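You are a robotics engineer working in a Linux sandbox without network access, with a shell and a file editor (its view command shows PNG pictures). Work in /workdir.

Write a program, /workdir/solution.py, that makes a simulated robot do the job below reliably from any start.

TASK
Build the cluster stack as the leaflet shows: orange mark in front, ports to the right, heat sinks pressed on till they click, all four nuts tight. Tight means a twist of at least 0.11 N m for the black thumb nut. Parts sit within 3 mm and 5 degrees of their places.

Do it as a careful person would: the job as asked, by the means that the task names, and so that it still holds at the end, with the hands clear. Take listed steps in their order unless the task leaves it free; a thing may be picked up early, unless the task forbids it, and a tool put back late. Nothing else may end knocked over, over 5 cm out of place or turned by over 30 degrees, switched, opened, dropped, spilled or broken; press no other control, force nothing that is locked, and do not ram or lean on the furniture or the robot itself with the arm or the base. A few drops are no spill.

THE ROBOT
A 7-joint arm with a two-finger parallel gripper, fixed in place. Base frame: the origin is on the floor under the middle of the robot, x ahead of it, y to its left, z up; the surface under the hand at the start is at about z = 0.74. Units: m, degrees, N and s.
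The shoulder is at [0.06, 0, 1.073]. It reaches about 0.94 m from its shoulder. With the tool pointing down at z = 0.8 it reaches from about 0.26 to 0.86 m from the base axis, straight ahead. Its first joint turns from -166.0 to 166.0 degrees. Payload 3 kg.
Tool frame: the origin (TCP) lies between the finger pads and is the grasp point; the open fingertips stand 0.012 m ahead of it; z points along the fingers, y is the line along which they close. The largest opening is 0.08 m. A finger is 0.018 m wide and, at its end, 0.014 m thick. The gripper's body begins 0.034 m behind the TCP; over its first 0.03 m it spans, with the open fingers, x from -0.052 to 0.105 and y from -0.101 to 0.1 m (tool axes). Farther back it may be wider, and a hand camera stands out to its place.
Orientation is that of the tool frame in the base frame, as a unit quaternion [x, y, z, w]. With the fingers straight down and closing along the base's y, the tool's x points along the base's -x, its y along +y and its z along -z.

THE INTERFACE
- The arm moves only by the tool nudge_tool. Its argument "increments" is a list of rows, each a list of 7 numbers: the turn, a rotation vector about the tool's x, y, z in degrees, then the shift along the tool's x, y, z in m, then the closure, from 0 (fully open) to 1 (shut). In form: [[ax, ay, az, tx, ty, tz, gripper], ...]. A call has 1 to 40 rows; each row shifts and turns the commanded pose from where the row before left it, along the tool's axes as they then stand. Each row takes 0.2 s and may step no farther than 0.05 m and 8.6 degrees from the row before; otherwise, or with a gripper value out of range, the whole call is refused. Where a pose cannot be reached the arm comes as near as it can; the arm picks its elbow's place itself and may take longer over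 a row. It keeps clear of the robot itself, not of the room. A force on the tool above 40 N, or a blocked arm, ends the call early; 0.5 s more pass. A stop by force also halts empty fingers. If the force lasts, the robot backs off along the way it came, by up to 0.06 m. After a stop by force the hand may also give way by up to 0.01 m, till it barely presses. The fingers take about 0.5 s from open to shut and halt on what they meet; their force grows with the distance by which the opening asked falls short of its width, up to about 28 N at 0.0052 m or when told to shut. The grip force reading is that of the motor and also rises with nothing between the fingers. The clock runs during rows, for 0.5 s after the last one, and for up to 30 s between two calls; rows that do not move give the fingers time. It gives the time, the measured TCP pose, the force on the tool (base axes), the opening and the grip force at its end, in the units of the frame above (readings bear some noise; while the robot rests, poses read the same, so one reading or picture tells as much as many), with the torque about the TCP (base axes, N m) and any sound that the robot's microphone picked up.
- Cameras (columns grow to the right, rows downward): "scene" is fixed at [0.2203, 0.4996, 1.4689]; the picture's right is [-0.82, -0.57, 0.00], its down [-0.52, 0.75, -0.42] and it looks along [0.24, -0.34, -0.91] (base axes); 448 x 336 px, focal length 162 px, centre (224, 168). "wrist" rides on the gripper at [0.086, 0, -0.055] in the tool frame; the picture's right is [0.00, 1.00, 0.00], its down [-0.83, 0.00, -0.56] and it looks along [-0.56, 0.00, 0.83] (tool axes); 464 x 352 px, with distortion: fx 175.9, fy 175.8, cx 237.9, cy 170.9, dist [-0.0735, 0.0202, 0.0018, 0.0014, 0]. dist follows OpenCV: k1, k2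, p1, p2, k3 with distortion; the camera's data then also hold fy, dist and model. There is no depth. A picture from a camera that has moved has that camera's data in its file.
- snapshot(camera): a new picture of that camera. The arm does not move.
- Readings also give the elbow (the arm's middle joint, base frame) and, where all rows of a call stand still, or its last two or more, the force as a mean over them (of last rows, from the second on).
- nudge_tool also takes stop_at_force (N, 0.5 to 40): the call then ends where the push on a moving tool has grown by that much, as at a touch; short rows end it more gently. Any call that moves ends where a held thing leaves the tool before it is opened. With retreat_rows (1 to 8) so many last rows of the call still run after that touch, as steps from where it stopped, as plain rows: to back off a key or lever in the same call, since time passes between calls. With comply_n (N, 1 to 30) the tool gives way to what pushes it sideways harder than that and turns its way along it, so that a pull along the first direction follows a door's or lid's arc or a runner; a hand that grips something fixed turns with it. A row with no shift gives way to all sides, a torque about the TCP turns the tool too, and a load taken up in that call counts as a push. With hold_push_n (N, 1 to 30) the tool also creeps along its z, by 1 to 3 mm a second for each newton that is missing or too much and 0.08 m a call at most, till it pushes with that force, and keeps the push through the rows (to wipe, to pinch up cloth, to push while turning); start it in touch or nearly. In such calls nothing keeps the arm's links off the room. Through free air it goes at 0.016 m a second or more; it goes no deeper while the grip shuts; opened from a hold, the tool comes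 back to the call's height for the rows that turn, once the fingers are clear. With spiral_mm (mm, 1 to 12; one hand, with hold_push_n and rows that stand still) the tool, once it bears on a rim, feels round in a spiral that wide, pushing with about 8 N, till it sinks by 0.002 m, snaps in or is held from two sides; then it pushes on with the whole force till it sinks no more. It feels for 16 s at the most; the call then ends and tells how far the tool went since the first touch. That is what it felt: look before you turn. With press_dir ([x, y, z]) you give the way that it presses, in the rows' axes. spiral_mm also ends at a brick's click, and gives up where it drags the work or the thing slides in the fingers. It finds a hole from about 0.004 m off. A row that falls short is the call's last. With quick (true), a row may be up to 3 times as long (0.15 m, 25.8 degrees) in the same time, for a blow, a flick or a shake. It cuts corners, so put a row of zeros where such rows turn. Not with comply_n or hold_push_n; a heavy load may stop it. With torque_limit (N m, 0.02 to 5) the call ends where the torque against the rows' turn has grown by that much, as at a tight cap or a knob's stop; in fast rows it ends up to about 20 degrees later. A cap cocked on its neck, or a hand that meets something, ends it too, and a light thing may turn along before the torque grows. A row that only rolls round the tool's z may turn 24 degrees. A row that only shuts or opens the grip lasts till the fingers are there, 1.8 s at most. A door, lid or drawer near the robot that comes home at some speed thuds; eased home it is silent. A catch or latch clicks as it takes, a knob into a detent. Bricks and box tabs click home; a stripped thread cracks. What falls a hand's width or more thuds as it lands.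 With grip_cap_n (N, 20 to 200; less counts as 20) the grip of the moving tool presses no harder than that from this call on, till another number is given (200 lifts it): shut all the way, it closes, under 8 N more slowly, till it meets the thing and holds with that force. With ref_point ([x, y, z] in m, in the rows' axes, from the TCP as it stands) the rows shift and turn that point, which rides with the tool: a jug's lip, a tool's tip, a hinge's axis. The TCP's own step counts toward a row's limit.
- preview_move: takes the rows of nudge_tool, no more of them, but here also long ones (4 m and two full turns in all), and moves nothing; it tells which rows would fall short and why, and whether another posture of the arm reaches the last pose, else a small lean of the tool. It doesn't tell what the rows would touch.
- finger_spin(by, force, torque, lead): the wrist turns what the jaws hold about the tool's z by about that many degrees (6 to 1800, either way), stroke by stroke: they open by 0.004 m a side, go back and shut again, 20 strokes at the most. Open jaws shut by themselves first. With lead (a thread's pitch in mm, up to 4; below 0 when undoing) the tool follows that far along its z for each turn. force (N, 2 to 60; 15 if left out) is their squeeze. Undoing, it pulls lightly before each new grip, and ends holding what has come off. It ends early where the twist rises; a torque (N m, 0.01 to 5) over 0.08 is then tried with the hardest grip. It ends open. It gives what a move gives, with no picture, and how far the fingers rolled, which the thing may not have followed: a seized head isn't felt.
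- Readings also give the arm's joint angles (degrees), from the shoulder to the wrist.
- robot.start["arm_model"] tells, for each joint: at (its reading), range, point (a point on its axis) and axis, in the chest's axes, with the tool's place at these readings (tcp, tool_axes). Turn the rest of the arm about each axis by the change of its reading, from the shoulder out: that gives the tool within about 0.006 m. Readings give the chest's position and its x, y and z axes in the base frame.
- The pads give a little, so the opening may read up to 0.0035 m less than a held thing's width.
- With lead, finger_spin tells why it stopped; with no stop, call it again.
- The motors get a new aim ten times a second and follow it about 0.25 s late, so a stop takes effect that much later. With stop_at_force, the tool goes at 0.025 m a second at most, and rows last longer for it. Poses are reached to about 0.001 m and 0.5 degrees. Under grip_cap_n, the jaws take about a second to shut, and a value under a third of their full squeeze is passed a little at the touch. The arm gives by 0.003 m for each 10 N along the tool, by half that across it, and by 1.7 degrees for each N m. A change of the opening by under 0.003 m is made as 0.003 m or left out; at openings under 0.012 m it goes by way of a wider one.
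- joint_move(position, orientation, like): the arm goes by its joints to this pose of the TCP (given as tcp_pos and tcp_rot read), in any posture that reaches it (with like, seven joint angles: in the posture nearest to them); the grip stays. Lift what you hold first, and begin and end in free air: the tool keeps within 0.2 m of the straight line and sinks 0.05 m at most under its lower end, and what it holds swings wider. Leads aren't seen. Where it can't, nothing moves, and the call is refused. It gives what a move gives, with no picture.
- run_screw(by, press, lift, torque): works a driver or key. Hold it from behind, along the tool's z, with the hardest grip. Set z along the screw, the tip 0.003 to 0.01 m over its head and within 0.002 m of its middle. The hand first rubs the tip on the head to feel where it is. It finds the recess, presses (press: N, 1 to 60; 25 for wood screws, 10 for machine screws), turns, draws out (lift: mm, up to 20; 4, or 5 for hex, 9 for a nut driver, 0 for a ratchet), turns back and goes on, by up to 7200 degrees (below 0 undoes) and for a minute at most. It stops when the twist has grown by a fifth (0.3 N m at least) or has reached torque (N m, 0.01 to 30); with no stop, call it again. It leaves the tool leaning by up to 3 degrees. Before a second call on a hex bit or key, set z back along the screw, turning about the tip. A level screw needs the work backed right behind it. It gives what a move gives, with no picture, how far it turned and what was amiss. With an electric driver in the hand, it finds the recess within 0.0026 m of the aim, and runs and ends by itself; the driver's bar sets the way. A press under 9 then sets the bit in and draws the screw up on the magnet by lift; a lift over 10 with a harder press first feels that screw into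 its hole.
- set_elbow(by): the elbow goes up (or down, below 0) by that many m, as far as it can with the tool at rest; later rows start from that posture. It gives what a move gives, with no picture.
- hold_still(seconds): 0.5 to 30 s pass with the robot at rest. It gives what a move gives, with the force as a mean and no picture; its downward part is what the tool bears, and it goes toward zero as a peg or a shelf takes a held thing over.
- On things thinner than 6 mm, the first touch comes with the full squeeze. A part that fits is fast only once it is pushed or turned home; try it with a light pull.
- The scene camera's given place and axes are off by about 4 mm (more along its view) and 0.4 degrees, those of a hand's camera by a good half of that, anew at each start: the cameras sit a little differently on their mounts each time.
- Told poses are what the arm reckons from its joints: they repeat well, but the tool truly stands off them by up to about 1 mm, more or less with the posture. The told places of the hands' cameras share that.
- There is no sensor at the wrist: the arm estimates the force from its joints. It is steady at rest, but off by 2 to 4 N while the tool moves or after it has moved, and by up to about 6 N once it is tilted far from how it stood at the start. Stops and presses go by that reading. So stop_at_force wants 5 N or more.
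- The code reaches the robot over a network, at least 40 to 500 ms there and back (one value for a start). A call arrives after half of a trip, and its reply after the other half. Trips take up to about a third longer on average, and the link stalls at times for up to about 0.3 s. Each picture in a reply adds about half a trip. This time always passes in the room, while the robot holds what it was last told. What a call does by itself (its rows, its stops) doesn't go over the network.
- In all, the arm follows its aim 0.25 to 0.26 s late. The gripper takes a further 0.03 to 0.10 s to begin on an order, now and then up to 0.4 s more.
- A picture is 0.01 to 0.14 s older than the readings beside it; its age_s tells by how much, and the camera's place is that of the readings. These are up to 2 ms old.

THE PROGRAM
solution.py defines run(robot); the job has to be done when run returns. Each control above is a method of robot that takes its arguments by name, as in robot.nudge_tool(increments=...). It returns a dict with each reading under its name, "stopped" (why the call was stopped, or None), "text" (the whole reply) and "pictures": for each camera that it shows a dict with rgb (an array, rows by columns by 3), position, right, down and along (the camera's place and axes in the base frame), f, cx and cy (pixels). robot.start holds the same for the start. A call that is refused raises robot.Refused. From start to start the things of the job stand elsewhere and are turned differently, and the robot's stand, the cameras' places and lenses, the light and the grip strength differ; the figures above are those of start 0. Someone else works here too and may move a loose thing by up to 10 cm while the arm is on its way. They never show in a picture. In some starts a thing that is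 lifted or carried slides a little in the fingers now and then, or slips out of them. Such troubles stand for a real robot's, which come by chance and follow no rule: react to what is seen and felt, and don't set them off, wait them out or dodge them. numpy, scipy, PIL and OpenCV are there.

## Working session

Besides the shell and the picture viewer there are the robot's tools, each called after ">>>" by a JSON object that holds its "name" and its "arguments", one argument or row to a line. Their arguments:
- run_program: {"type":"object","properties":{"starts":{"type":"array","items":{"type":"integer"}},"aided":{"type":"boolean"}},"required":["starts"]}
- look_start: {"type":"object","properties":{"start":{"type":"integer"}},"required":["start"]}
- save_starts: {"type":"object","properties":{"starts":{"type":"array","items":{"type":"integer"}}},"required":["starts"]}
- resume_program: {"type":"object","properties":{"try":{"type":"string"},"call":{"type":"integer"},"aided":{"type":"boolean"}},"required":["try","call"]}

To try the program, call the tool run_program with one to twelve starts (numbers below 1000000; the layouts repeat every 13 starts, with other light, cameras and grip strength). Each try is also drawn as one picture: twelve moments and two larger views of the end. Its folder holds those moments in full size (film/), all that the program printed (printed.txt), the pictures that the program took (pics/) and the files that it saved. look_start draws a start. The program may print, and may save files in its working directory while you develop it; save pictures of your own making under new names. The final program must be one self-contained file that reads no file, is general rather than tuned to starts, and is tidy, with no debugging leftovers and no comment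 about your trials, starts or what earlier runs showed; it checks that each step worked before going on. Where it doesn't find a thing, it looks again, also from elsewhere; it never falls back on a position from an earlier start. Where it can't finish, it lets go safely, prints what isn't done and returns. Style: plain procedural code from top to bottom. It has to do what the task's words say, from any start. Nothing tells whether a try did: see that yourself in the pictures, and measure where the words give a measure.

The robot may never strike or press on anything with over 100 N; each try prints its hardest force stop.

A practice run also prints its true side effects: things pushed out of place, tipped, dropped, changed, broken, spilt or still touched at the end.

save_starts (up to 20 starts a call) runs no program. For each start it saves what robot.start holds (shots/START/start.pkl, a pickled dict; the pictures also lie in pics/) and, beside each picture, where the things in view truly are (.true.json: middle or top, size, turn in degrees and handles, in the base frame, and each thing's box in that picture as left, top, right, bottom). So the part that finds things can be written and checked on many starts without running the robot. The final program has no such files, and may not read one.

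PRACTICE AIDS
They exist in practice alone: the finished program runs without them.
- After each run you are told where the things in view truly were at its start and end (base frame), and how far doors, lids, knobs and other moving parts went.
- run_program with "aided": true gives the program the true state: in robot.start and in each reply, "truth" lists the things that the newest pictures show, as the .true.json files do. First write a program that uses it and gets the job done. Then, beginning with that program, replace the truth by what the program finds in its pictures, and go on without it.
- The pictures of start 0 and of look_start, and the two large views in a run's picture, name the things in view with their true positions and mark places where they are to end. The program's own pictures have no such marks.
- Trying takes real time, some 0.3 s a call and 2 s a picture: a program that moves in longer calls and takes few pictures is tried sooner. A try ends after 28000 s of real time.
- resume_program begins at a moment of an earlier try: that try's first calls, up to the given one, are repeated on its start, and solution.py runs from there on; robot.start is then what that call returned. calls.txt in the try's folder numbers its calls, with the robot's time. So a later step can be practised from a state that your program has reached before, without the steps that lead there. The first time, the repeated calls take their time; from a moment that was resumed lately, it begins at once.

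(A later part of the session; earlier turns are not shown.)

```bash
cd /workdir && cat src/h_job.py
```

```text
# ---------------------------------------------------------------- picking up and laying down

def hover(tool, opening, within):
    """Stands ready 30 mm short of a pose. Returns the picture from there."""
    ready = tool @ pose((0, 0, -30))
    set_fingers(opening)
    go(ready)
    return settle(ready, within)


def close_in(tool):
    way = tool[:3, 2] * ((tool[:3, 3] - S["tool"][:3, 3]) @ tool[:3, 2])
    need(push(way, 2.5, 2.5) <= 2.5, "something is in the way of the fingers")


def withdraw(distance=30):
    move(S["aim"] @ pose((0, 0, -distance)), step=6)


def let_go():
    opening, S["astray"] = min(80, S["held"]["width"] + 6.5), give_up_hold()
    set_fingers(opening)
    withdraw()


def take(thing, grasp):
    kind, tool = thing["kind"], grasp["tool"]
    view = hover(tool, grasp["opening"], 0.6)
    blockers = blockers_of(everything(but=thing))
    if not thing["stray"] and in_sight(view, [middle_of(thing) + 12 * UP], blockers)[0]:
        T, support = fit_edges([view], MODELS[kind], thing["pose"], [2, 2, 0, 0, 0, 2 * (kind in FLAT)], blockers)
        need(support > 0.45 and norm(T[:3, 3] - thing["pose"][:3, 3]) < 2.5, "it has been moved")
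    close_in(tool)
    look()
    off = (inv(S["tool"]) @ tool)[:3, 3]
    set_fingers(0)
    need(abs(S["opening"] + 1 - grasp["width"]) < 3, "the fingers did not close on it")
    forget([thing])
    S["held"] = {"kind": kind, "grip": shifted(grasp["grip"], off * (1, 0, 1)), "width": grasp["width"], "seen": False}
    need(move(shifted(S["aim"], 30 * UP), step=5), "it does not come up")
    track_grip([look()])


def put_aside(avoid=np.zeros((0, 3))):
    """Lays the held part down on the desk; a spot where it stops too early is given up for another."""
    for _ in range(3):
        go(shifted(plan_set_down(avoid), 25 * UP))
        track_grip([look()])
        shape = hull_of([held_thing(S["tool"])])
        if push(-min(shape[:, 2].min() - S["table"] + 0.5, over_table(S["tool"], S["opening"] + 9)) * UP, 2, 6) <= 6:
            break
        avoid = np.vstack([avoid, shape])
        move(shifted(S["aim"], 25 * UP), step=5)
    let_go()
    thing, S["astray"] = S["astray"], None
    if tilt_of(thing["pose"]) < (50 if thing["kind"] != "spacer" else 22):
        thing = new_thing(thing["kind"], pose([*thing["pose"][:2, 3], S["table"]], yaw_of(thing["pose"])))
    S["loose"].append(thing)


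def drag(thing):
    """A part that the fingers can't get round is shifted into the open with their shut tips."""
    way, tool, low = plan_drag(thing)
    hover(tool, 0, 1)
    for depth in (38, 15, 15, 15):
        depth = min(depth, over_table(S["tool"], 0) + S["table"] - low)
        touched = depth > 1 and push(depth * tool[:3, 2], 1.5) > 0
        move(shifted(S["aim"], way / 4 - 3 * touched * UP), step=2, stop_at_force=15)
    move(shifted(S["aim"], 25 * UP), step=5)
    thing.update(pose=shifted(thing["pose"], way), stray=True)


def fetch(kind, seat):
    """Picks up a part of this kind, a stray first. One that can't go onto its seat from that grasp is laid down
    again, nearer and more nearly upright."""
    for _ in range(6):
        if not loose(kind):
            search(kind)
        thing = locate(min(loose(kind), key=lambda thing: 300 * thing["failures"] - 400 * min(thing["score"], 1.6)
                           - 1200 * thing["stray"] + norm(middle_of(thing) - S["base"]["pose"][:3, 3])
                           + norm(middle_of(thing) - SHOULDER)))
        grasp = plan_grasp(thing, seat)
        if grasp is None:
            drag(thing)
            continue
        take(thing, grasp)
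        square = not (thing["stray"] or grasp["roll"] or grasp["skew"])
        if (square or S["held"]["seen"]) and placement(kind, S["held"]["grip"], grasp["width"], seat) is not None:
            return
        put_aside(hull_of([thing]))
    raise Mishap("no grasp leads to its seat")


def gets_shut_in(thing, steps):
    """Whether the hand gets at a part now, but hardly once the stack has grown to its step."""
    if thing["kind"] not in GRIPS or not near_stack(middle_of(thing), 170):
        return False
    built, S["stack"] = S["stack"], steps[:max(k for k, (kind, _) in enumerate(steps) if kind == thing["kind"])]
    later, S["stack"] = plan_grasp(thing), built
    return (later is None or later["gap"] < 3.5) and plan_grasp(thing) is not None


def make_room(steps):
    """Lays aside the parts that the growing stack would shut in."""
    if S["astray"]:
        find_astray()
    for _ in range(6):
        thing = next((thing for thing in S["loose"] if gets_shut_in(thing, steps)), None)
        if thing is None:
            return
        thing = locate(thing)
        grasp = plan_grasp(thing)
        need(grasp, "the hand can't get at it")
        take(thing, grasp)
        put_aside(hull_of([thing]))


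# ---------------------------------------------------------------- mounting the parts

def line_up(seat, aside):
    """Brings the held part to hang just over its seat or rods. Returns the tool's pose in which to let go."""
    held, final = S["held"], None
    height = seat[2, 3] + 13 if held["kind"] == "sink" else ROD_TIP + 4
    for attempt in range(12):
        final = placement(held["kind"], held["grip"], held["width"], seat, final)
        need(final is not None, "it lies badly in the hand")
        above = shifted(final, aside + (S["base"]["pose"][2, 3] + height - (final @ held["grip"])[2, 3]) * UP)
        if norm((above - S["tool"])[:3, 3]) > 20 or norm(turn_of(inv(above) @ S["tool"])) > 12:
            go(shifted(above, 8 * UP))
        elif attempt and (correct(above, 0.4, 1 if attempt < 2 else 0.7) or attempt == 11):
            return final
        view = look()
        track_grip([view])
        if attempt == 0:
            T, support = fit_stack([view])
            if support < 0.45 or base_shift(T) > 3.5:
                track_grip(sight_stack())
    raise Mishap("it does not stay still")


def lower_onto(seat):
    """Takes the held part down to where it is let go; a nut goes as far as its thread. Returns False, with the
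    part lifted again, where a spacer comes to stand on another."""
    kind = S["held"]["kind"]
    short = 5.5 if kind == "nut" else 2
    for misses, aside in enumerate([(0, 0, 0), (0, 0, 0), *ring(0, 0, 0, 1.2, 5)[[0, 2, 4, 1, 3], :3]]):
        final = line_up(seat, np.array(aside))
        top = S["tool"][2, 3]
        left = push((final[2, 3] - top) * UP, 1.5)
        entered = top - S["tool"][2, 3] > 8
        if left > short and entered:
            left = push(-left * UP, 1, short)
        if left <= short:
            return True
        height = held_thing(S["tool"])["pose"][2, 3] - (S["base"]["pose"] @ seat)[2, 3]
        if kind in ("spacer", "nut") and not entered:
            feel_grip()
        move(shifted(S["aim"], (top + 6 - S["tool"][2, 3]) * UP), step=4)
        if kind == "spacer" and abs(height - SPACER) < 3.5:
            return False
        if misses in (0, 3):
            track_grip(sight_stack())
    raise Mishap("it does not go on")


def feel_grip():
    """A part that stands on a rod's tip tells how deep it hangs in the fingers."""
    held, view = S["held"], make_view_in_hand(look())
    error = S["base"]["pose"][2, 3] + ROD_TIP - 0.7 - (S["tool"] @ held["grip"])[2, 3]
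    if 0.8 < abs(error) < 6:
        felt = FINGERS_DOWN @ inv(S["tool"]) @ shifted(S["tool"] @ held["grip"], error * UP)
        held["grip"] = inv(FINGERS_DOWN) @ fit_edges([view], MODELS[held["kind"]], felt, [3, 0.5, 0.2, 0, 2, 0])[0]


def press(most):
    """Presses harder step by step till it clicks, and eases off again."""
    start, S["heard"] = S["aim"], ""
    for _ in range(24):
        if "snap" in S["heard"] or S["reply"]["ft_force"][2] > most:
            break
        if not follow([shifted(S["aim"], -1.3 * UP)], rest=2):
            break
    move(shifted(start, -1.5 * UP), step=3)
    return "snap" in S["heard"]


def press_on_top(at, most):
    """Presses a place on the stack with the shut fingertips."""
    points = hull_of(everything())
    tools = [tool_pose(at + 12 * UP, yaw_of(S["base"]["pose"]) + yaw) for yaw in range(0, 360, 30)]
    tool = max(tools, key=lambda T: min(clearance(shifted(T, 3 * UP), 0, points), 3) - wrist_cost(T))
    hover(tool, 0, 0.6)
    push(-34 * UP, 1.5, 6)
    clicked = press(most)
    withdraw()
    return clicked


def fit_seated(views, kind, seat, blockers):
    """Where a part is as seen from its seat; None if it does not show there."""
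    place = S["base"]["pose"] @ seat
    free = [2, 2, 3, *([3, 3, 3] if kind in FLAT else [0, 0, 4 * (kind == "sink")])]
    fits = [fit_edges(views, MODELS[kind], shifted(place, rise * UP), free, blockers) for rise in (0, 4, 9)]
    if kind == "sink":
        fits.append(fit_small_part(views, kind, shifted(place, UP), blockers, (2, 2, 1, 0, 0, 6)))
    T, support = max(fits, key=lambda fit: fit[1])
    S["support"] = support
    sure = support > (0.74 if kind == "spacer" else 0.85) or support + colour_score(views, kind, T, blockers) > 1.05
    return inv(place) @ T if sure else None


def measure_seated(kind, seat):
    """Looks at the stack and at a part that should be on it. A heat sink is measured from its board."""
    built, others = S["stack"], [step for step in S["stack"] if step[1] is not seat]
    try:
        S["stack"] = others + [(kind, seat)]
        views = sight_stack()
        if kind == "sink":
            board, level = [step for step in built if step[0] in BOARDS][-1]
            off = fit_seated(views, board, level, blockers_of(everything()))
            need(off is not None, "the board is not on its seat")
            seat = level @ pose((*off[:2, 3], 0), yaw_of(off)) @ inv(level) @ seat
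        S["stack"] = others
        return fit_seated(views, kind, seat, blockers_of(everything()))
    finally:
        S["stack"] = built


def clip_on(seat, off):
    """Presses a heat sink that lies squarely on its chip till it clicks. Any other is to be picked up again."""
    thing = new_thing("sink", S["base"]["pose"] @ seat @ off, stray=True)
    square = norm(off[:2, 3]) < 1.1 and off[2, 3] < 2.8 and abs(wrap(yaw_of(off), 90)) < 3
    if not (square and press_on_top(carry(thing["pose"], SINK * UP), 33)):
        S["loose"], S["astray"] = S["loose"] + [thing], None
        raise Mishap("it did not click" if square else "it does not lie squarely")


def check_clipped(seat):
    off = measure_seated("sink", seat)
    need(off is not None and norm(off[:3, 3]) < 2, "it is not on its chip")


def spin():
    """Runs the nut between the fingers down. Returns whether it came up tight."""
    for _ in range(3):
        reply = note(S["robot"].finger_spin(by=1800, lead=0.7, torque=0.15, force=15))
        S["aim"], S["closure"] = S["tool"], 1 - S["opening"] / 80
        if reply["stopped"]:
            break
    withdraw()
    turn = -45 - S["reply"]["joint angles"][6]
    follow([S["aim"] @ pose(yaw=turn * share) for share in np.linspace(0, 1, int(abs(turn) / 15) + 2)])
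    return "twist" in str(reply["stopped"])


def tighten(seat):
    """Turns a nut with the hardest grip till the twist shows that it is tight."""
    for _ in range(4):
        off = measure_seated("nut", seat)
        need(off is not None, "a nut is missing")
        at = carry(S["base"]["pose"] @ seat, (off[2, 3] + 15) * UP)
        tool = tool_pose(at, bearing(at) + 50)
        hover(tool, 27, 0.35)
        close_in(tool)
        follow([S["aim"] @ pose(yaw=2 * k) for k in range(1, 4)])
        set_fingers(0)
        need(abs(S["opening"] - 17) < 3, "the fingers did not close on the nut")
        tight = not follow([S["aim"] @ pose(yaw=1.5 * k) for k in range(1, 41)], torque_limit=0.16)
        if tight and off[2, 3] < 1:
            set_fingers(27)
            withdraw()
            return
        spin()
    raise Mishap("a nut does not come up tight")


def turn_to_front():
    """Takes the stack by its cover and turns it on the desk till the orange mark faces the robot."""
    for _ in range(5):
        sight_stack()
        B, points = S["base"]["pose"], hull_of(S["loose"])
        low = cKDTree(points[points[:, 2] < B[2, 3] + ROD_TIP, :2])
        places = sorted(grid(range(-70, 71, 5), range(-70, 71, 5), [0]), key=norm)
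        slide = next((way for way in places if low.query((B[:3, 3] + way)[:2])[0] > 85), None)
        need(slide is not None, "there is no room to turn the stack")
        turn = wrap(bearing(B[:3, 3] + slide) - 90 - yaw_of(B))
        if abs(turn) < 3:
            return
        tools = [B @ pose((0, 0, STANDOFF + 2 * (PCB + SPACER) + 8), yaw) @ FINGERS_DOWN for yaw in (0, 180)]
        tool = min((T for T in tools if reach_left(T) > 3),
                   key=lambda T: abs(tool_angles(T)[0] - bearing(T[:3, 3]) + turn - 45))
        heading = tool_angles(tool)[0] - bearing(tool[:3, 3])
        turn = np.clip(heading + turn, -90, 180) - heading
        hover(tool, 68, 0.6)
        close_in(tool)
        set_fingers(0)
        need(abs(S["opening"] - 57.3) < 3, "the fingers did not close on the cover")
        grip, slid = inv(S["tool"]) @ B, shifted(S["aim"], slide)
        follow(line(S["aim"], slid, 4) + line(slid, nudged(slid, np.array([0, 0, 0, 0, 0, turn])), 4, 4))
        set_fingers(68)
        S["base"]["pose"] = pose([*(S["tool"] @ grip)[:2, 3], B[2, 3]], yaw_of(S["tool"] @ grip))
        withdraw()
    raise Mishap("the stack does not turn")


def install(kind, seat):
    """One step of the leaflet. A part that has slipped out of the fingers may have landed on its seat."""
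    if S["astray"] and S["astray"]["kind"] != kind:
        find_astray()
    if not S["astray"]:
        fetch(kind, seat)
        if not lower_onto(seat):
            put_aside()
            S["stack"] = S["stack"] + [(kind, seat)]
            return
        if kind == "nut":
            S["astray"] = give_up_hold()
            spin()
        else:
            let_go()
    off = measure_seated(kind, seat)
    if off is not None and kind in FLAT and (off[2, 3] > 1.5 or tilt_of(off) > 2):
        press_on_top(carry(S["base"]["pose"] @ seat @ off, CHIP if kind in BOARDS else COVER * UP), 10)
        off = measure_seated(kind, seat)
    if off is not None and kind == "sink":
        clip_on(seat, off)
    elif off is None or norm(off[:2, 3]) > 2 or off[2, 3] > (6 if kind == "nut" else 2):
        find_astray()
        raise Mishap("it is not on its seat")
    S["stack"], S["astray"] = S["stack"] + [(kind, seat)], None


def recover():
    """After a mishap: gets the hand empty and clear."""
    if not S["held"] and S["closure"] == 1:
        set_fingers(min(80, max(S["opening"], 12) + 7))
    withdraw()
    if S["held"]:
        move(shifted(S["aim"], 30 * UP), step=6)
        put_aside()


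def keep_trying(name, tries, step, *arguments):
    """Does a step, and after a mishap does it again. Returns whether it worked."""
    for attempt in range(tries + 1):
        try:
            if attempt:
                recover()
            if attempt < tries:
                step(*arguments)
                return True
        except (Mishap, S["robot"].Refused) as mishap:
            print(f"{name}: {mishap}")
    return False


def leaflet_steps():
    steps, z = [], STANDOFF
    for board in ("green", "blue"):
        steps += [(board, pose((0, 0, z))), ("sink", pose((*CHIP[:2], z + 2)))]
        steps += [("spacer", pose((x, y, z + PCB))) for x, y in RODS]
        z += PCB + SPACER
    return steps + [("cover", pose((0, 0, z)))] + [("nut", pose((x, y, z + COVER))) for x, y in RODS[[0, 2, 1, 3]]]


def build():
    """Returns what is left undone."""
    steps = leaflet_steps()
    if not (keep_trying("base", 2, find_base) and keep_trying("survey", 3, survey, 330)):
        return ["the whole stack"]
    for number, (kind, seat) in enumerate(steps):
        if number < 3:
            keep_trying("making room", 3, make_room, steps)
        if not keep_trying(kind, 10, install, kind, seat):
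            return [kind for kind, _ in steps[number:]]
        if kind == "sink" and not keep_trying(kind, 3, check_clipped, seat):
            return [kind for kind, _ in steps[number:]]
    undone = [] if keep_trying("turning", 3, turn_to_front) else ["orange mark in front"]
    return undone + ["tight nut" for _, seat in steps[-4:] if not keep_trying("tightening", 3, tighten, seat)]


def run(robot):
    S.update(robot=robot, closure=0.0, heard="", mounts=[], lens_shift=np.eye(4), table=740.0, desk=None,
             base=None, stack=[], loose=[], held=None, astray=None)
    note(robot.start)
    S["aim"] = S["tool"]
    look()
    undone = build()
    if S["held"]:
        keep_trying("letting go", 2, put_aside)
    move(shifted(S["aim"], max(0, S["table"] + 220 - S["aim"][2, 3]) * UP))
    print("Not done: " + ", ".join(undone) if undone else "The stack is built and its nuts are tight.")
```

```bash
cd /workdir && cat src/a_core.py src/b_models.py src/c_motion.py
```

```text
import itertools

import cv2
import numpy as np
from scipy.spatial import cKDTree
from scipy.spatial.transform import Rotation

# Lengths are in mm and angles in degrees. A pose is a 4 x 4 matrix in the robot's base frame.

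UP = np.array([0.0, 0.0, 1.0])
S = {}  # what the robot knows: its own state, the camera's calibration and the map of things


class Mishap(Exception):
    """A step did not work out."""


def need(condition, complaint):
    if not condition:
        raise Mishap(complaint)


# ---------------------------------------------------------------- geometry

def pose(at=(0, 0, 0), yaw=0.0, turn=None):
    T = np.eye(4)
    T[:3, :3] = Rotation.from_rotvec((0, 0, yaw) if turn is None else turn, degrees=True).as_matrix()
    T[:3, 3] = at
    return T


def inv(T):
    out = np.eye(4)
    out[:3, :3] = T[:3, :3].T
    out[:3, 3] = -T[:3, :3].T @ T[:3, 3]
    return out


def carry(T, points):
    return np.asarray(points, float) @ T[:3, :3].T + T[:3, 3]


def shifted(T, by):
    return pose(by) @ T


def turn_of(T):
    return Rotation.from_matrix(T[:3, :3]).as_rotvec(degrees=True)


def yaw_of(T):
    return np.degrees(np.arctan2(T[1, 0], T[0, 0]))


def tilt_of(T):
    """How far a thing's z is from straight up."""
    return np.degrees(np.arccos(np.clip(T[2, 2], -1, 1)))


def lean_of(T):
    """How far a tool's z is from straight down, or a held part's z from straight toward the wrist."""
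    return 180 - tilt_of(T)


def wrap(angle, period=360.0):
    return (angle + period / 2) % period - period / 2


def norm(v):
    return np.linalg.norm(v, axis=-1)


def unit(v):
    return v / np.maximum(norm(v), 1e-9)[..., None]


def grid(*axes):
    return np.stack(np.meshgrid(*axes, indexing="ij"), -1).reshape(-1, len(axes)).astype(float)


def nudged(T, step):
    """T shifted by step[:3] and turned about its own origin by step[3:], along the base axes."""
    out = pose(turn=step[3:]) @ T
    out[:3, 3] = T[:3, 3] + step[:3]
    return out


# ---------------------------------------------------------------- pictures

def make_view(picture, tool, opening):
    axes = np.column_stack([picture["right"], picture["down"], picture["along"]])
    told = pose(1000 * np.asarray(picture["position"]), turn=Rotation.from_matrix(axes).as_rotvec(degrees=True))
    return {"rgb": np.float32(picture["rgb"]), "told": told, "tool": tool, "opening": opening, "held": [],
            "focal": np.array([picture["f"], picture.get("fy", picture["f"])]),
            "centre": np.array([picture["cx"], picture["cy"]]) - 0.5,
            "dist": np.asarray(picture.get("dist", np.zeros(5)), float)}


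def eye(view):
    return view["told"] @ S["lens_shift"]


def project(view, points, camera=None):
    q = carry(inv(eye(view) if camera is None else camera), points)
    depth = np.maximum(q[..., 2], 1e-3)
    x, y = np.clip(q[..., 0] / depth, -3, 3), np.clip(q[..., 1] / depth, -3, 3)
    k1, k2, p1, p2, k3 = view["dist"]
    r = x * x + y * y
    radial = 1 + r * (k1 + r * (k2 + r * k3))
    u = x * radial + 2 * p1 * x * y + p2 * (r + 2 * x * x)
    v = y * radial + 2 * p2 * x * y + p1 * (r + 2 * y * y)
    return np.stack([u, v], -1) * view["focal"] + view["centre"]


def rays(view, pixels):
    flat = (np.asarray(pixels, float).reshape(-1, 1, 2) - view["centre"]) / view["focal"]
    flat = cv2.undistortPoints(flat, np.eye(3), view["dist"]).reshape(-1, 2)
    return unit(np.column_stack([flat, np.ones(len(flat))]) @ eye(view)[:3, :3].T)


def on_level(view, pixels, z):
    ray, origin = rays(view, pixels), eye(view)[:3, 3]
    return origin + ray * ((z - origin[2]) / np.minimum(ray[:, 2], -1e-3))[:, None]


def sample(image, pixels, how=cv2.INTER_LINEAR):
    flat = np.float32(pixels).reshape(-1, 2)
    padded = np.concatenate([flat, np.zeros((1024 - len(flat) % 1024, 2), np.float32)]).reshape(-1, 1024, 2)
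    values = cv2.remap(image, padded, None, how, borderMode=cv2.BORDER_REPLICATE)
    return values.reshape(-1, *image.shape[2:])[:len(flat)].reshape(pixels.shape[:-1] + image.shape[2:])


def in_picture(view, pixels, margin=3):
    rows, columns = view["rgb"].shape[:2]
    return np.all((pixels > margin) & (pixels < [columns - 1 - margin, rows - 1 - margin]), axis=-1)


def hidden(origin, points, blockers):
    """Which points lie behind a box, seen from origin. Blockers are (pose, boxes as low and high corners)."""
    out = np.zeros(len(points), bool)
    for T, boxes in blockers:
        start = carry(inv(T), points)[:, None]
        way = carry(inv(T), origin) - start
        way[np.abs(way) < 1e-9] = 1e-9
        a, b = (boxes[:, 0] + 0.1 - start) / way, (boxes[:, 1] - 0.1 - start) / way
        enter, leave = np.minimum(a, b).max(-1), np.maximum(a, b).min(-1)
        out |= ((enter < leave) & (leave > 0) & (enter < 1)).any(-1)
    return out


def box(x0, x1, y0, y1, z0, z1):
    return [[min(x0, x1), min(y0, y1), z0], [max(x0, x1), max(y0, y1), z1]]


def finger_boxes(opening, spare=0.0):
    steps = [(0, 14, 9, -8, 12), (4, 20, 10, -18, -8), (8, 27, 11, -36, -18)]
    return np.array([box(-half - spare, half + spare, side * (opening / 2 + inner - spare),
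                         side * (opening / 2 + outer + spare), z0, z1 + spare)
                     for inner, outer, half, z0, z1 in steps for side in (-1, 1)], float)


def in_the_way(view):
    """The hand and what it holds, as blockers."""
    hand = np.concatenate([finger_boxes(view["opening"], 1.5), [box(-40, 26, -105, 105, -45, -32)]])
    return [(view["tool"], hand), *view["held"]]


def in_sight(view, points, blockers=()):
    blockers = [*blockers, *in_the_way(view)]
    return in_picture(view, project(view, points)) & ~hidden(eye(view)[:3, 3], points, blockers)


# ---------------------------------------------------------------- edge fitting

def edge(points, outward, colour=(0, 0, 0), wall=0.0, weight=1.0):
    """Rows of: point, outward direction, direction along the edge, colour inside less outside, wall, weight."""
    points, outward = np.asarray(points, float), np.asarray(outward, float)
    rest = np.tile([*unit(np.array(colour, float)), wall, weight], (len(points), 1))
    return np.hstack([points, np.broadcast_to(outward, points.shape),
                      np.broadcast_to(np.cross(UP, outward), points.shape), rest])


def ring(x, y, z, radius, count, **kind):
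    angle = np.linspace(0, 2 * np.pi, count, endpoint=False)
    outward = np.column_stack([np.cos(angle), np.sin(angle), 0 * angle])
    return edge([x, y, z] + radius * outward, outward, **kind)


def rim(x, y, z, length, width, corner=1.5, pitch=3.0, **kind):
    parts = []
    for outward, reach, span in (((1, 0, 0), length, width), ((-1, 0, 0), length, width),
                                 ((0, 1, 0), width, length), ((0, -1, 0), width, length)):
        count = max(1, round((span - 2 * corner) / pitch))
        along = ((np.arange(count) + 0.5) / count - 0.5) * (span - 2 * corner)
        middle = np.array([x, y, z]) + np.array(outward) * reach / 2
        parts.append(edge(middle + along[:, None] * np.cross(UP, outward), outward, **kind))
    return np.vstack(parts)


def flanks(posts, origin):
    """The outlines of upright cylinders (x, y, radius, low, high, colour) as seen from origin."""
    parts = []
    for x, y, radius, low, high, colour in posts:
        toward = np.array([origin[0] - x, origin[1] - y, 0.0])
        share = radius / max(norm(toward), 1e-6)
        if share > 0.3:
            continue
        for side in (-1, 1):
            outward = share * unit(toward) + side * np.sqrt(1 - share ** 2) * np.cross(UP, unit(toward))
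            heights = np.linspace(low, high, max(2, round((high - low) / 2.5)))
            part = edge([x, y, 0] + radius * outward + heights[:, None] * UP, outward, colour)
            part[:, 6:9] = UP
            parts.append(part)
    return parts


def probes(view, model, T, blockers):
    """The model's edge points that this view shows well, and their normals in the picture."""
    origin = carry(inv(T), eye(view)[:3, 3])
    rows = np.vstack([model["edges"]] + flanks(model["posts"], origin))
    at, outward, along, wall = rows[:, :3], rows[:, 3:6], rows[:, 6:9], rows[:, 12]
    pixel = project(view, carry(T, at))
    tangent = unit(project(view, carry(T, at + 0.2 * along)) - pixel)
    normal = np.column_stack([tangent[:, 1], -tangent[:, 0]])
    normal *= np.sign(np.sum(normal * (project(view, carry(T, at + 0.2 * outward)) - pixel), 1))[:, None]
    foot = np.sum(normal * (project(view, carry(T, at - wall[:, None] * UP)) - pixel), 1)
    keep = (foot < 0.5) | (foot > 3.5)
    blockers = [*blockers, (T, model["boxes"])]
    for aside in (-0.7, 0.7):
        keep &= in_sight(view, carry(T, at + aside * outward) + 0.2 * UP, blockers)
    return rows[keep], pixel[keep], normal[keep]


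def find_edges(view, rows, pixel, normal, reach):
    """For each probe: how far along its normal the edge lies (px), and how clear it is (0 to 1)."""
    steps = np.arange(-reach - 1.5, reach + 1.6, 0.5)
    line = sample(view["rgb"], pixel[:, None] + steps[None, :, None] * normal[:, None], cv2.INTER_CUBIC)
    drop = (line[:, :-4] + line[:, 1:-3] - line[:, 3:-1] - line[:, 4:]) / 3
    colour = rows[:, None, 9:12]
    strength = np.where(norm(colour) > 0, np.sum(drop * colour, -1), norm(drop))
    strength /= line.mean((1, 2))[:, None] + 40
    left, middle, right = strength[:, :-2], strength[:, 1:-1], strength[:, 2:]
    peaks = np.where((middle >= left) & (middle > right), np.sqrt(np.maximum(middle, 0)), 0)
    best = np.argmax(peaks * np.exp(-(steps[3:-3] / reach) ** 2), 1)
    left, middle, right, peak = (a[np.arange(len(best)), best] for a in (left, middle, right, peaks))
    fine = np.clip(0.25 * (left - right) / np.minimum(left - 2 * middle + right, -1e-9), -0.25, 0.25)
    return steps[3:-3][best] + fine, np.clip((peak ** 2 - 0.012) / 0.04, 0, 1)


def fit_edges(views, model, T, free, blockers=(), reaches=(4, 3, 2, 1.5), lens=False):
    """Moves T (and with lens the camera on its mount) till the model's edges lie on those in the views.

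    free lists how far each of x, y, z and the three turns may be off; 0 holds it. Returns the pose and
    the share of its visible edges that the pictures confirm."""
    spread = np.array([*free, *([5, 5, 5, 0.3, 0.3, 0.3] if lens else [0] * 6)], float)
    active = np.flatnonzero(spread)
    first_pose, first_lens, x, support = T, S["lens_shift"], np.zeros(12), 0.0
    for reach in reaches:
        found = []
        for view in views:
            rows, pixel, normal = probes(view, model, T, blockers)
            if len(rows):
                offset, clear = find_edges(view, rows, pixel, normal, reach)
                found.append((view, rows[:, :3], pixel + offset[:, None] * normal, normal, clear, rows[:, 13]))
        if not found:
            return T, 0.0

        def misses(x):
            moved, shift = nudged(first_pose, x[:6]), first_lens @ pose(x[6:9], turn=x[9:])
            return np.concatenate([np.sum(normal * (project(view, carry(moved, at), view["told"] @ shift) - seen), 1)
                                   for view, at, seen, normal, _, _ in found])

        clear, weight = (np.concatenate([entry[k] for entry in found]) for k in (4, 5))
        miss = misses(x)
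        slope = np.column_stack([(misses(x + 0.01 * np.eye(12)[k]) - miss) / 0.01 for k in active])
        step, prior = np.zeros(len(active)), 1 / spread[active] ** 2
        for scale in np.geomspace(reach, max(0.35, reach / 5), 6):
            trust = clear * weight / (1 + ((miss + slope @ step) / scale) ** 2)
            step = -np.linalg.solve(slope.T @ (slope * trust[:, None]) + np.diag(prior),
                                    slope.T @ (trust * miss) + prior * x[active])
        x[active] += step
        T, S["lens_shift"] = nudged(first_pose, x[:6]), first_lens @ pose(x[6:9], turn=x[9:])
        confirmed = (clear > 0.3) & (np.abs(miss + slope @ step) < 0.8)
        support = np.sum(weight * confirmed) / max(weight.sum(), 12)
    return T, support


# ---------------------------------------------------------------- the parts
# Every part has its origin in the middle of its underside.

RODS = np.array([(39, 22), (-39, 22), (-39, -22), (39, -22)], float)
ROD_TIP, STANDOFF, PCB, SPACER, COVER, NUT, SINK = 82.0, 22.0, 1.6, 22.0, 4.0, 11.0, 15.0
CHIP = np.array([-8.0, -2.0, PCB + 2.2])
DARK, LIGHT = (-1, -1, -1), (1, 1, 1)
PLAIN, BLACK, WHITE, SHINY, DOTTED, ORANGE, GREEN, BLUE, PALE, WOOD = range(10)


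def skin(boxes, pitch=4.0):
    """Points on the faces of boxes."""
    parts = []
    for low, high in np.array(boxes, float):
        points = grid(*(np.linspace(a, b, int(np.ceil((b - a) / pitch)) + 1) for a, b in zip(low, high)))
        parts.append(points[np.any((points == low) | (points == high), axis=1)])
    return np.vstack(parts)


def drum(x, y, radius, low, high):
    heights = np.linspace(low, high, int((high - low) / 4) + 2)
    return np.vstack([[x, y, high], *(ring(x, y, z, radius, max(4, round(2 * radius)))[:, :3] for z in heights)])


def column(x, y, half, low, high):
    return box(x - half, x + half, y - half, y + half, low, high)


def paint(points, colour, weight):
    """Rows of: point, colour, weight. With a weight below 0 the points must not have that colour."""
    return np.column_stack([points[:, :3], np.tile([colour, weight / len(points)], (len(points), 1))])


def patch(x0, x1, y0, y1, z, colour, weight, pitch=6.0):
    xs, ys = (np.linspace(a, b, round((b - a) / pitch) + 1) for a, b in ((x0, x1), (y0, y1)))
    return paint(grid(xs, ys, [z]), colour, weight)


def part(stencil, boxes, edges=(), posts=(), hull=None):
    """Colours to look for, boxes that hide what lies behind, edges and round posts to fit, points to keep off."""
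    return {"stencil": np.vstack(stencil), "boxes": np.array(boxes, float), "posts": list(posts),
            "edges": np.vstack([np.zeros((0, 14)), *edges]), "hull": skin(boxes) if hull is None else hull}


def base_model():
    plate = rim(0, 0, 12, 120, 82, corner=14, pitch=7)
    stencil = [paint(plate, PLAIN, 0.55), patch(-9, 9, -42, -38, 12, ORANGE, 0.45, 4), paint(plate, WOOD, -0.25),
               paint(rim(0, 0, 8, 144, 106, pitch=8), PLAIN, -0.55), paint(rim(0, -43, 12, 36, 18), ORANGE, -0.2)]
    edges = [rim(0, 0, 11.4, 128.6, 90.7, corner=11, wall=11, weight=0.6),
             rim(0, -40.15, 12.15, 24.3, 9.3, pitch=2, colour=(1, 0.3, -0.6)),
             *(ring(x, y, STANDOFF, 4.25, 12, colour=(1, 1, -0.3)) for x, y in RODS)]
    boxes = [box(-64, 64, -45, 45, 0, 11), *(column(x, y, 1.2, STANDOFF, 81) for x, y in RODS),
             *(column(x, y, 2.5, 11, STANDOFF) for x, y in RODS)]
    hull = np.vstack([skin([box(-65, 65, -46, 46, 0, 12)], 6), *(drum(x, y, 2, STANDOFF, ROD_TIP) for x, y in RODS),
                      *(drum(x, y, 4.5, 12, STANDOFF) for x, y in RODS)])
    return part(stencil, boxes, edges, [(x, y, 2.0, 72, 79, LIGHT) for x, y in RODS], hull)


def board_model(colour, gold):
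    stencil = [patch(6, 21, -18, 17, PCB, colour, 0.3), patch(-30, 4, 12, 17, PCB, colour, 0.15),
               patch(-30, 4, -20, -16, PCB, colour, 0.15), patch(-44, -32, 10, 15, PCB, colour, 0.1),
               patch(-44, -32, -15, -10, PCB, colour, 0.1), patch(26, 32, 19, 27, PCB, colour, 0.1, 4),
               patch(19, 32, -27, -19, PCB, colour, 0.1, 4),
               paint(rim(0, 0, 0, 99, 65, pitch=6), colour, -0.45), patch(30, 45, -12, 12, PCB + 15, colour, -0.25),
               patch(-15, -1, -9, 5, CHIP[2], colour, -0.2), patch(-25, 20, 24, 24, PCB + 8.5, colour, -0.1)]
    edges = [rim(0, 0, PCB - 0.4, 92.4, 58.4, pitch=4, wall=0.6, weight=0.4),
             *(ring(x, y, PCB, 4.3, 14, colour=gold) for x, y in RODS),
             rim(-8, -2, CHIP[2], 20.8, 21, weight=0.5), rim(-34.1, 0, PCB + 1.5, 12, 14, weight=0.5),
             rim(37.5, 7.8, PCB + 15, 21, 14.3, colour=LIGHT, weight=0.4),
             rim(37.5, -7.7, PCB + 13.2, 21, 14.6, colour=LIGHT, weight=0.4)]
    boxes = [box(-46, 46, -29, 29, 0, PCB - 0.5), box(27, 48, 0.5, 15, 0, PCB + 15),
             box(27, 48, -15, -0.5, 0, PCB + 13.2), box(-28, 23, 21.5, 26.5, 0, PCB + 8.5),
             box(-28, 15, -29, -22.5, 0, PCB + 3)]
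    return part(stencil, boxes, edges)


def cover_model():
    stencil = [paint(rim(0, 0, COVER, 86, 52, pitch=6), ORANGE, 1), paint(rim(0, 0, 2, 101, 67, pitch=6), ORANGE, -1)]
    edges = [rim(0, 0, COVER, 92, 58, wall=COVER, weight=0.6),
             *(ring(x, y, COVER, 2.3, 12, colour=DARK) for x, y in RODS)]
    return part(stencil, [box(-46, 46, -29, 29, 0, COVER)], edges)


def sink_model():
    stencil = [patch(-11, 11, -11, 11, SINK, PLAIN, 1, 3.7), paint(rim(0, 0, 11, 36, 36), PLAIN, -1)]
    edges = [rim(x, y, SINK, 2.95, 2.95, corner=0, colour=LIGHT) for x, y in 4.86 * (grid(range(6), range(6)) - 2.5)]
    return part(stencil, [column(0, 0, 13.5, 0, SINK)], edges)


def spacer_model():
    stencil = [paint(ring(0, 0, SPACER, 4.2, 12), WHITE, 1), paint(ring(0, 0, SPACER, 10, 16), WHITE, -1)]
    edges = [ring(0, 0, SPACER, 6, 24), ring(0, 0, SPACER, 2.5, 12, colour=DARK), ring(0, 0, 0, 6, 16, weight=0.4)]
    return part(stencil, [column(0, 0, 4.2, 0, SPACER)], edges, [(0, 0, 6, 3, SPACER - 2, (0, 0, 0))],
                drum(0, 0, 6, 0, SPACER))


def nut_model():
    stencil = [paint(ring(0, 0, NUT, 6, 12), BLACK, 1), paint(ring(0, 0, NUT, 13.5, 16), BLACK, -1)]
    edges = [ring(0, 0, NUT, 9, 32, wall=NUT), ring(0, 0, NUT, 2, 10, colour=DARK)]
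    return part(stencil, [column(0, 0, 5.8, 0, NUT)], edges, [(0, 0, 9, 2, NUT - 2, DARK)], drum(0, 0, 9, 0, NUT))


def rest_model():
    stencil = [paint(rim(0, 0, 5, 350, 26, pitch=10), PALE, 1), paint(rim(0, 0, 3, 374, 50, pitch=10), PALE, -1)]
    return part(stencil, [box(-180, 180, -18, 18, 0, 5)], hull=skin([box(-182, 182, -18, 18, 0, 16)]))


def tray_model():
    inside, outside = rim(0, 0, 15, 190, 190, pitch=14), rim(0, 0, 15, 240, 240, pitch=14)
    stencil = [paint(inside, WHITE, 0.5), paint(inside, PLAIN, 0.5), paint(outside, PLAIN, -1)]
    return part(stencil, [column(0, 0, 108, 0, 8)], hull=skin([column(0, 0, 108, 0, 24)], 8))


def leaflet_model():
    """It stands on its x axis and leans back toward its y."""
    lean = pose(turn=(55, 0, 0))
    along = np.linspace(-200, 200, 31)
    stencil = [paint(carry(lean, grid(along, [8, 20], [0])), WHITE, 0.6), paint(grid(along, [-10], [0]), WHITE, -0.7),
               paint(carry(lean, grid(along, [110, 220], [0])), PLAIN, 0.4),
               paint(carry(lean, grid([-224, 224], [0, 12, 24], [0])), WHITE, -0.3)]
    face = carry(lean, grid(np.arange(-240, 241, 10), np.arange(0, 330, 10), [4]))
    return part(stencil, [box(-210, 210, 40, 190, 0, 50), box(-210, 210, 100, 190, 0, 130)], hull=face)


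MODELS = {"base": base_model(), "green": board_model(GREEN, (1, 0, -0.4)), "blue": board_model(BLUE, (1, 0.5, -1)),
          "cover": cover_model(), "sink": sink_model(), "spacer": spacer_model(), "nut": nut_model(),
          "rest": rest_model(), "tray": tray_model(), "leaflet": leaflet_model()}


# ---------------------------------------------------------------- moving the arm

SHOULDER = np.array([60.0, 0.0, 1073.0])
FINGERS_DOWN = pose(turn=(0, 180, 0))


def tool_pose(at, yaw, lean=(0, 0, 0)):
    """Fingers down with the camera looking toward yaw, then leant by a rotation vector."""
    return pose(at, turn=lean) @ pose(yaw=yaw) @ FINGERS_DOWN


def bearing(at):
    return np.degrees(np.arctan2(at[1] - SHOULDER[1], at[0] - SHOULDER[0]))


def tool_angles(T):
    """The yaw, counted within the turn that the wrist allows at this place, and the lean."""
    axis = np.cross(-UP, T[:3, 2])
    lean = unit(axis) * np.degrees(np.arctan2(norm(axis), -T[2, 2]))
    middle = bearing(T[:3, 3]) + 45
    return middle + wrap(yaw_of(pose(turn=-lean) @ T @ FINGERS_DOWN) - middle), lean


def note(reply):
    S["reply"] = reply
    S["tool"] = pose(1000 * np.array(reply["tcp_pos"]),
                     turn=Rotation.from_quat(reply["tcp_rot"]).as_rotvec(degrees=True))
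    S["opening"] = 1000 * reply["width"]
    S["heard"] += str(reply.get("heard", ""))
    return reply


def rows_for(path):
    steps = [inv(a) @ b for a, b in zip([S["aim"], *path], path)]
    return [[*map(float, turn_of(step)), *map(float, step[:3, 3] / 1000), S["closure"]] for step in steps]


def follow(path, opening=None, rest=0, **options):
    """Runs through a list of tool poses. Returns whether the arm got to the last one."""
    if opening is not None:
        S["closure"] = float(np.clip(1 - opening / 80, 0, 1))
    path = list(path) + [path[-1]] * rest
    for first in range(0, len(path), 40):
        reply = note(S["robot"].nudge_tool(increments=rows_for(path[first:first + 40]), **options))
        halted = reply["stopped"] or "out of reach" in reply["text"]
        S["aim"] = S["tool"] if halted else path[first:first + 40][-1]
        if S["held"] and S["opening"] < max(S["held"]["width"] - 5, 0.2):
            S["astray"] = give_up_hold()
            raise Mishap("it slipped out of the fingers")
        if halted:
            return False
    return True


def new_thing(kind, T, score=2.0, stray=False):
    """A stray is a part that may lie anyhow and on anything."""
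    return {"kind": kind, "pose": T, "score": score, "stray": stray, "failures": 0}


def give_up_hold():
    """The part that was held, at the place where it left the hand."""
    held, S["held"] = S["held"], None
    return new_thing(held["kind"], S["tool"] @ held["grip"], stray=True)


def line(start, goal, step=40.0, turn=8.0):
    (yaw0, lean0), (yaw1, lean1) = tool_angles(start), tool_angles(goal)
    way = goal[:3, 3] - start[:3, 3]
    count = int(np.ceil(max(1e-6, norm(way) / step, (abs(yaw1 - yaw0) + norm(lean1 - lean0)) / turn)))
    return [tool_pose(start[:3, 3] + t * way, yaw0 + t * (yaw1 - yaw0), lean0 + t * (lean1 - lean0))
            for t in np.arange(1, count + 1) / count]


def move(*goals, step=40.0, **options):
    path = [S["aim"]]
    for goal in goals:
        path += line(path[-1], goal, step)
    return follow(path[1:], **options)


def look():
    """A picture from the hand. Its camera's place is also the finest reading of the tool's pose."""
    view = make_view(S["robot"].snapshot(camera="wrist")["pictures"]["wrist"], S["tool"], S["opening"])
    S["mounts"].append(inv(S["tool"]) @ view["told"])
    mounts = np.array(S["mounts"])
    mount = pose(mounts[:, :3, 3].mean(0), turn=Rotation.from_matrix(mounts[:, :3, :3]).mean().as_rotvec(degrees=True))
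    S["mount"], view["tool"] = mount, view["told"] @ inv(mount)
    S["tool"], S["view"] = view["tool"], view
    view["held"] = held_blockers(view["tool"])
    return view


def held_blockers(tool):
    held = S["held"]
    return [(tool @ held["grip"], MODELS[held["kind"]]["boxes"] + [[-3.5], [3.5]])] if held else []


def correct(goal, within, share):
    """Returns whether the tool is at the goal; if not, it mends the aim, by way of a rise, as tiny steps are skipped."""
    miss = np.array([*(goal[:3, 3] - S["tool"][:3, 3]), *turn_of(goal @ inv(S["tool"]))])
    if norm(miss[:2]) < within and abs(miss[2]) < 0.9 and norm(miss[3:]) < 0.5:
        return True
    need(norm(miss[:3]) < 25 and norm(miss[3:]) < 18, "the arm does not get where it is sent")
    aim = nudged(S["aim"], share * miss)
    need(move(shifted(aim, 2.5 * UP), aim), "the arm was stopped")
    return False


def settle(goal, within):
    """Brings the tool exactly to a pose. Returns the picture from there."""
    for share in (1, 0.7, 0.7):
        view = look()
        if correct(goal, within, share):
            return view
    return look()


def push(way, step, enough=np.inf):
    """Moves straight on till something resists, and a little harder if more than enough is left. Returns the rest."""
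    end, direction, left = S["tool"][:3, 3] + way, unit(way), norm(way)
    for force in (7, 10):
        if move(shifted(S["aim"], left * direction), step=step, stop_at_force=force):
            return 0.0
        left = max(0.0, (end - S["tool"][:3, 3]) @ direction)
        if left <= enough:
            break
    return left


def set_fingers(opening):
    follow([S["aim"]], opening=opening)
```

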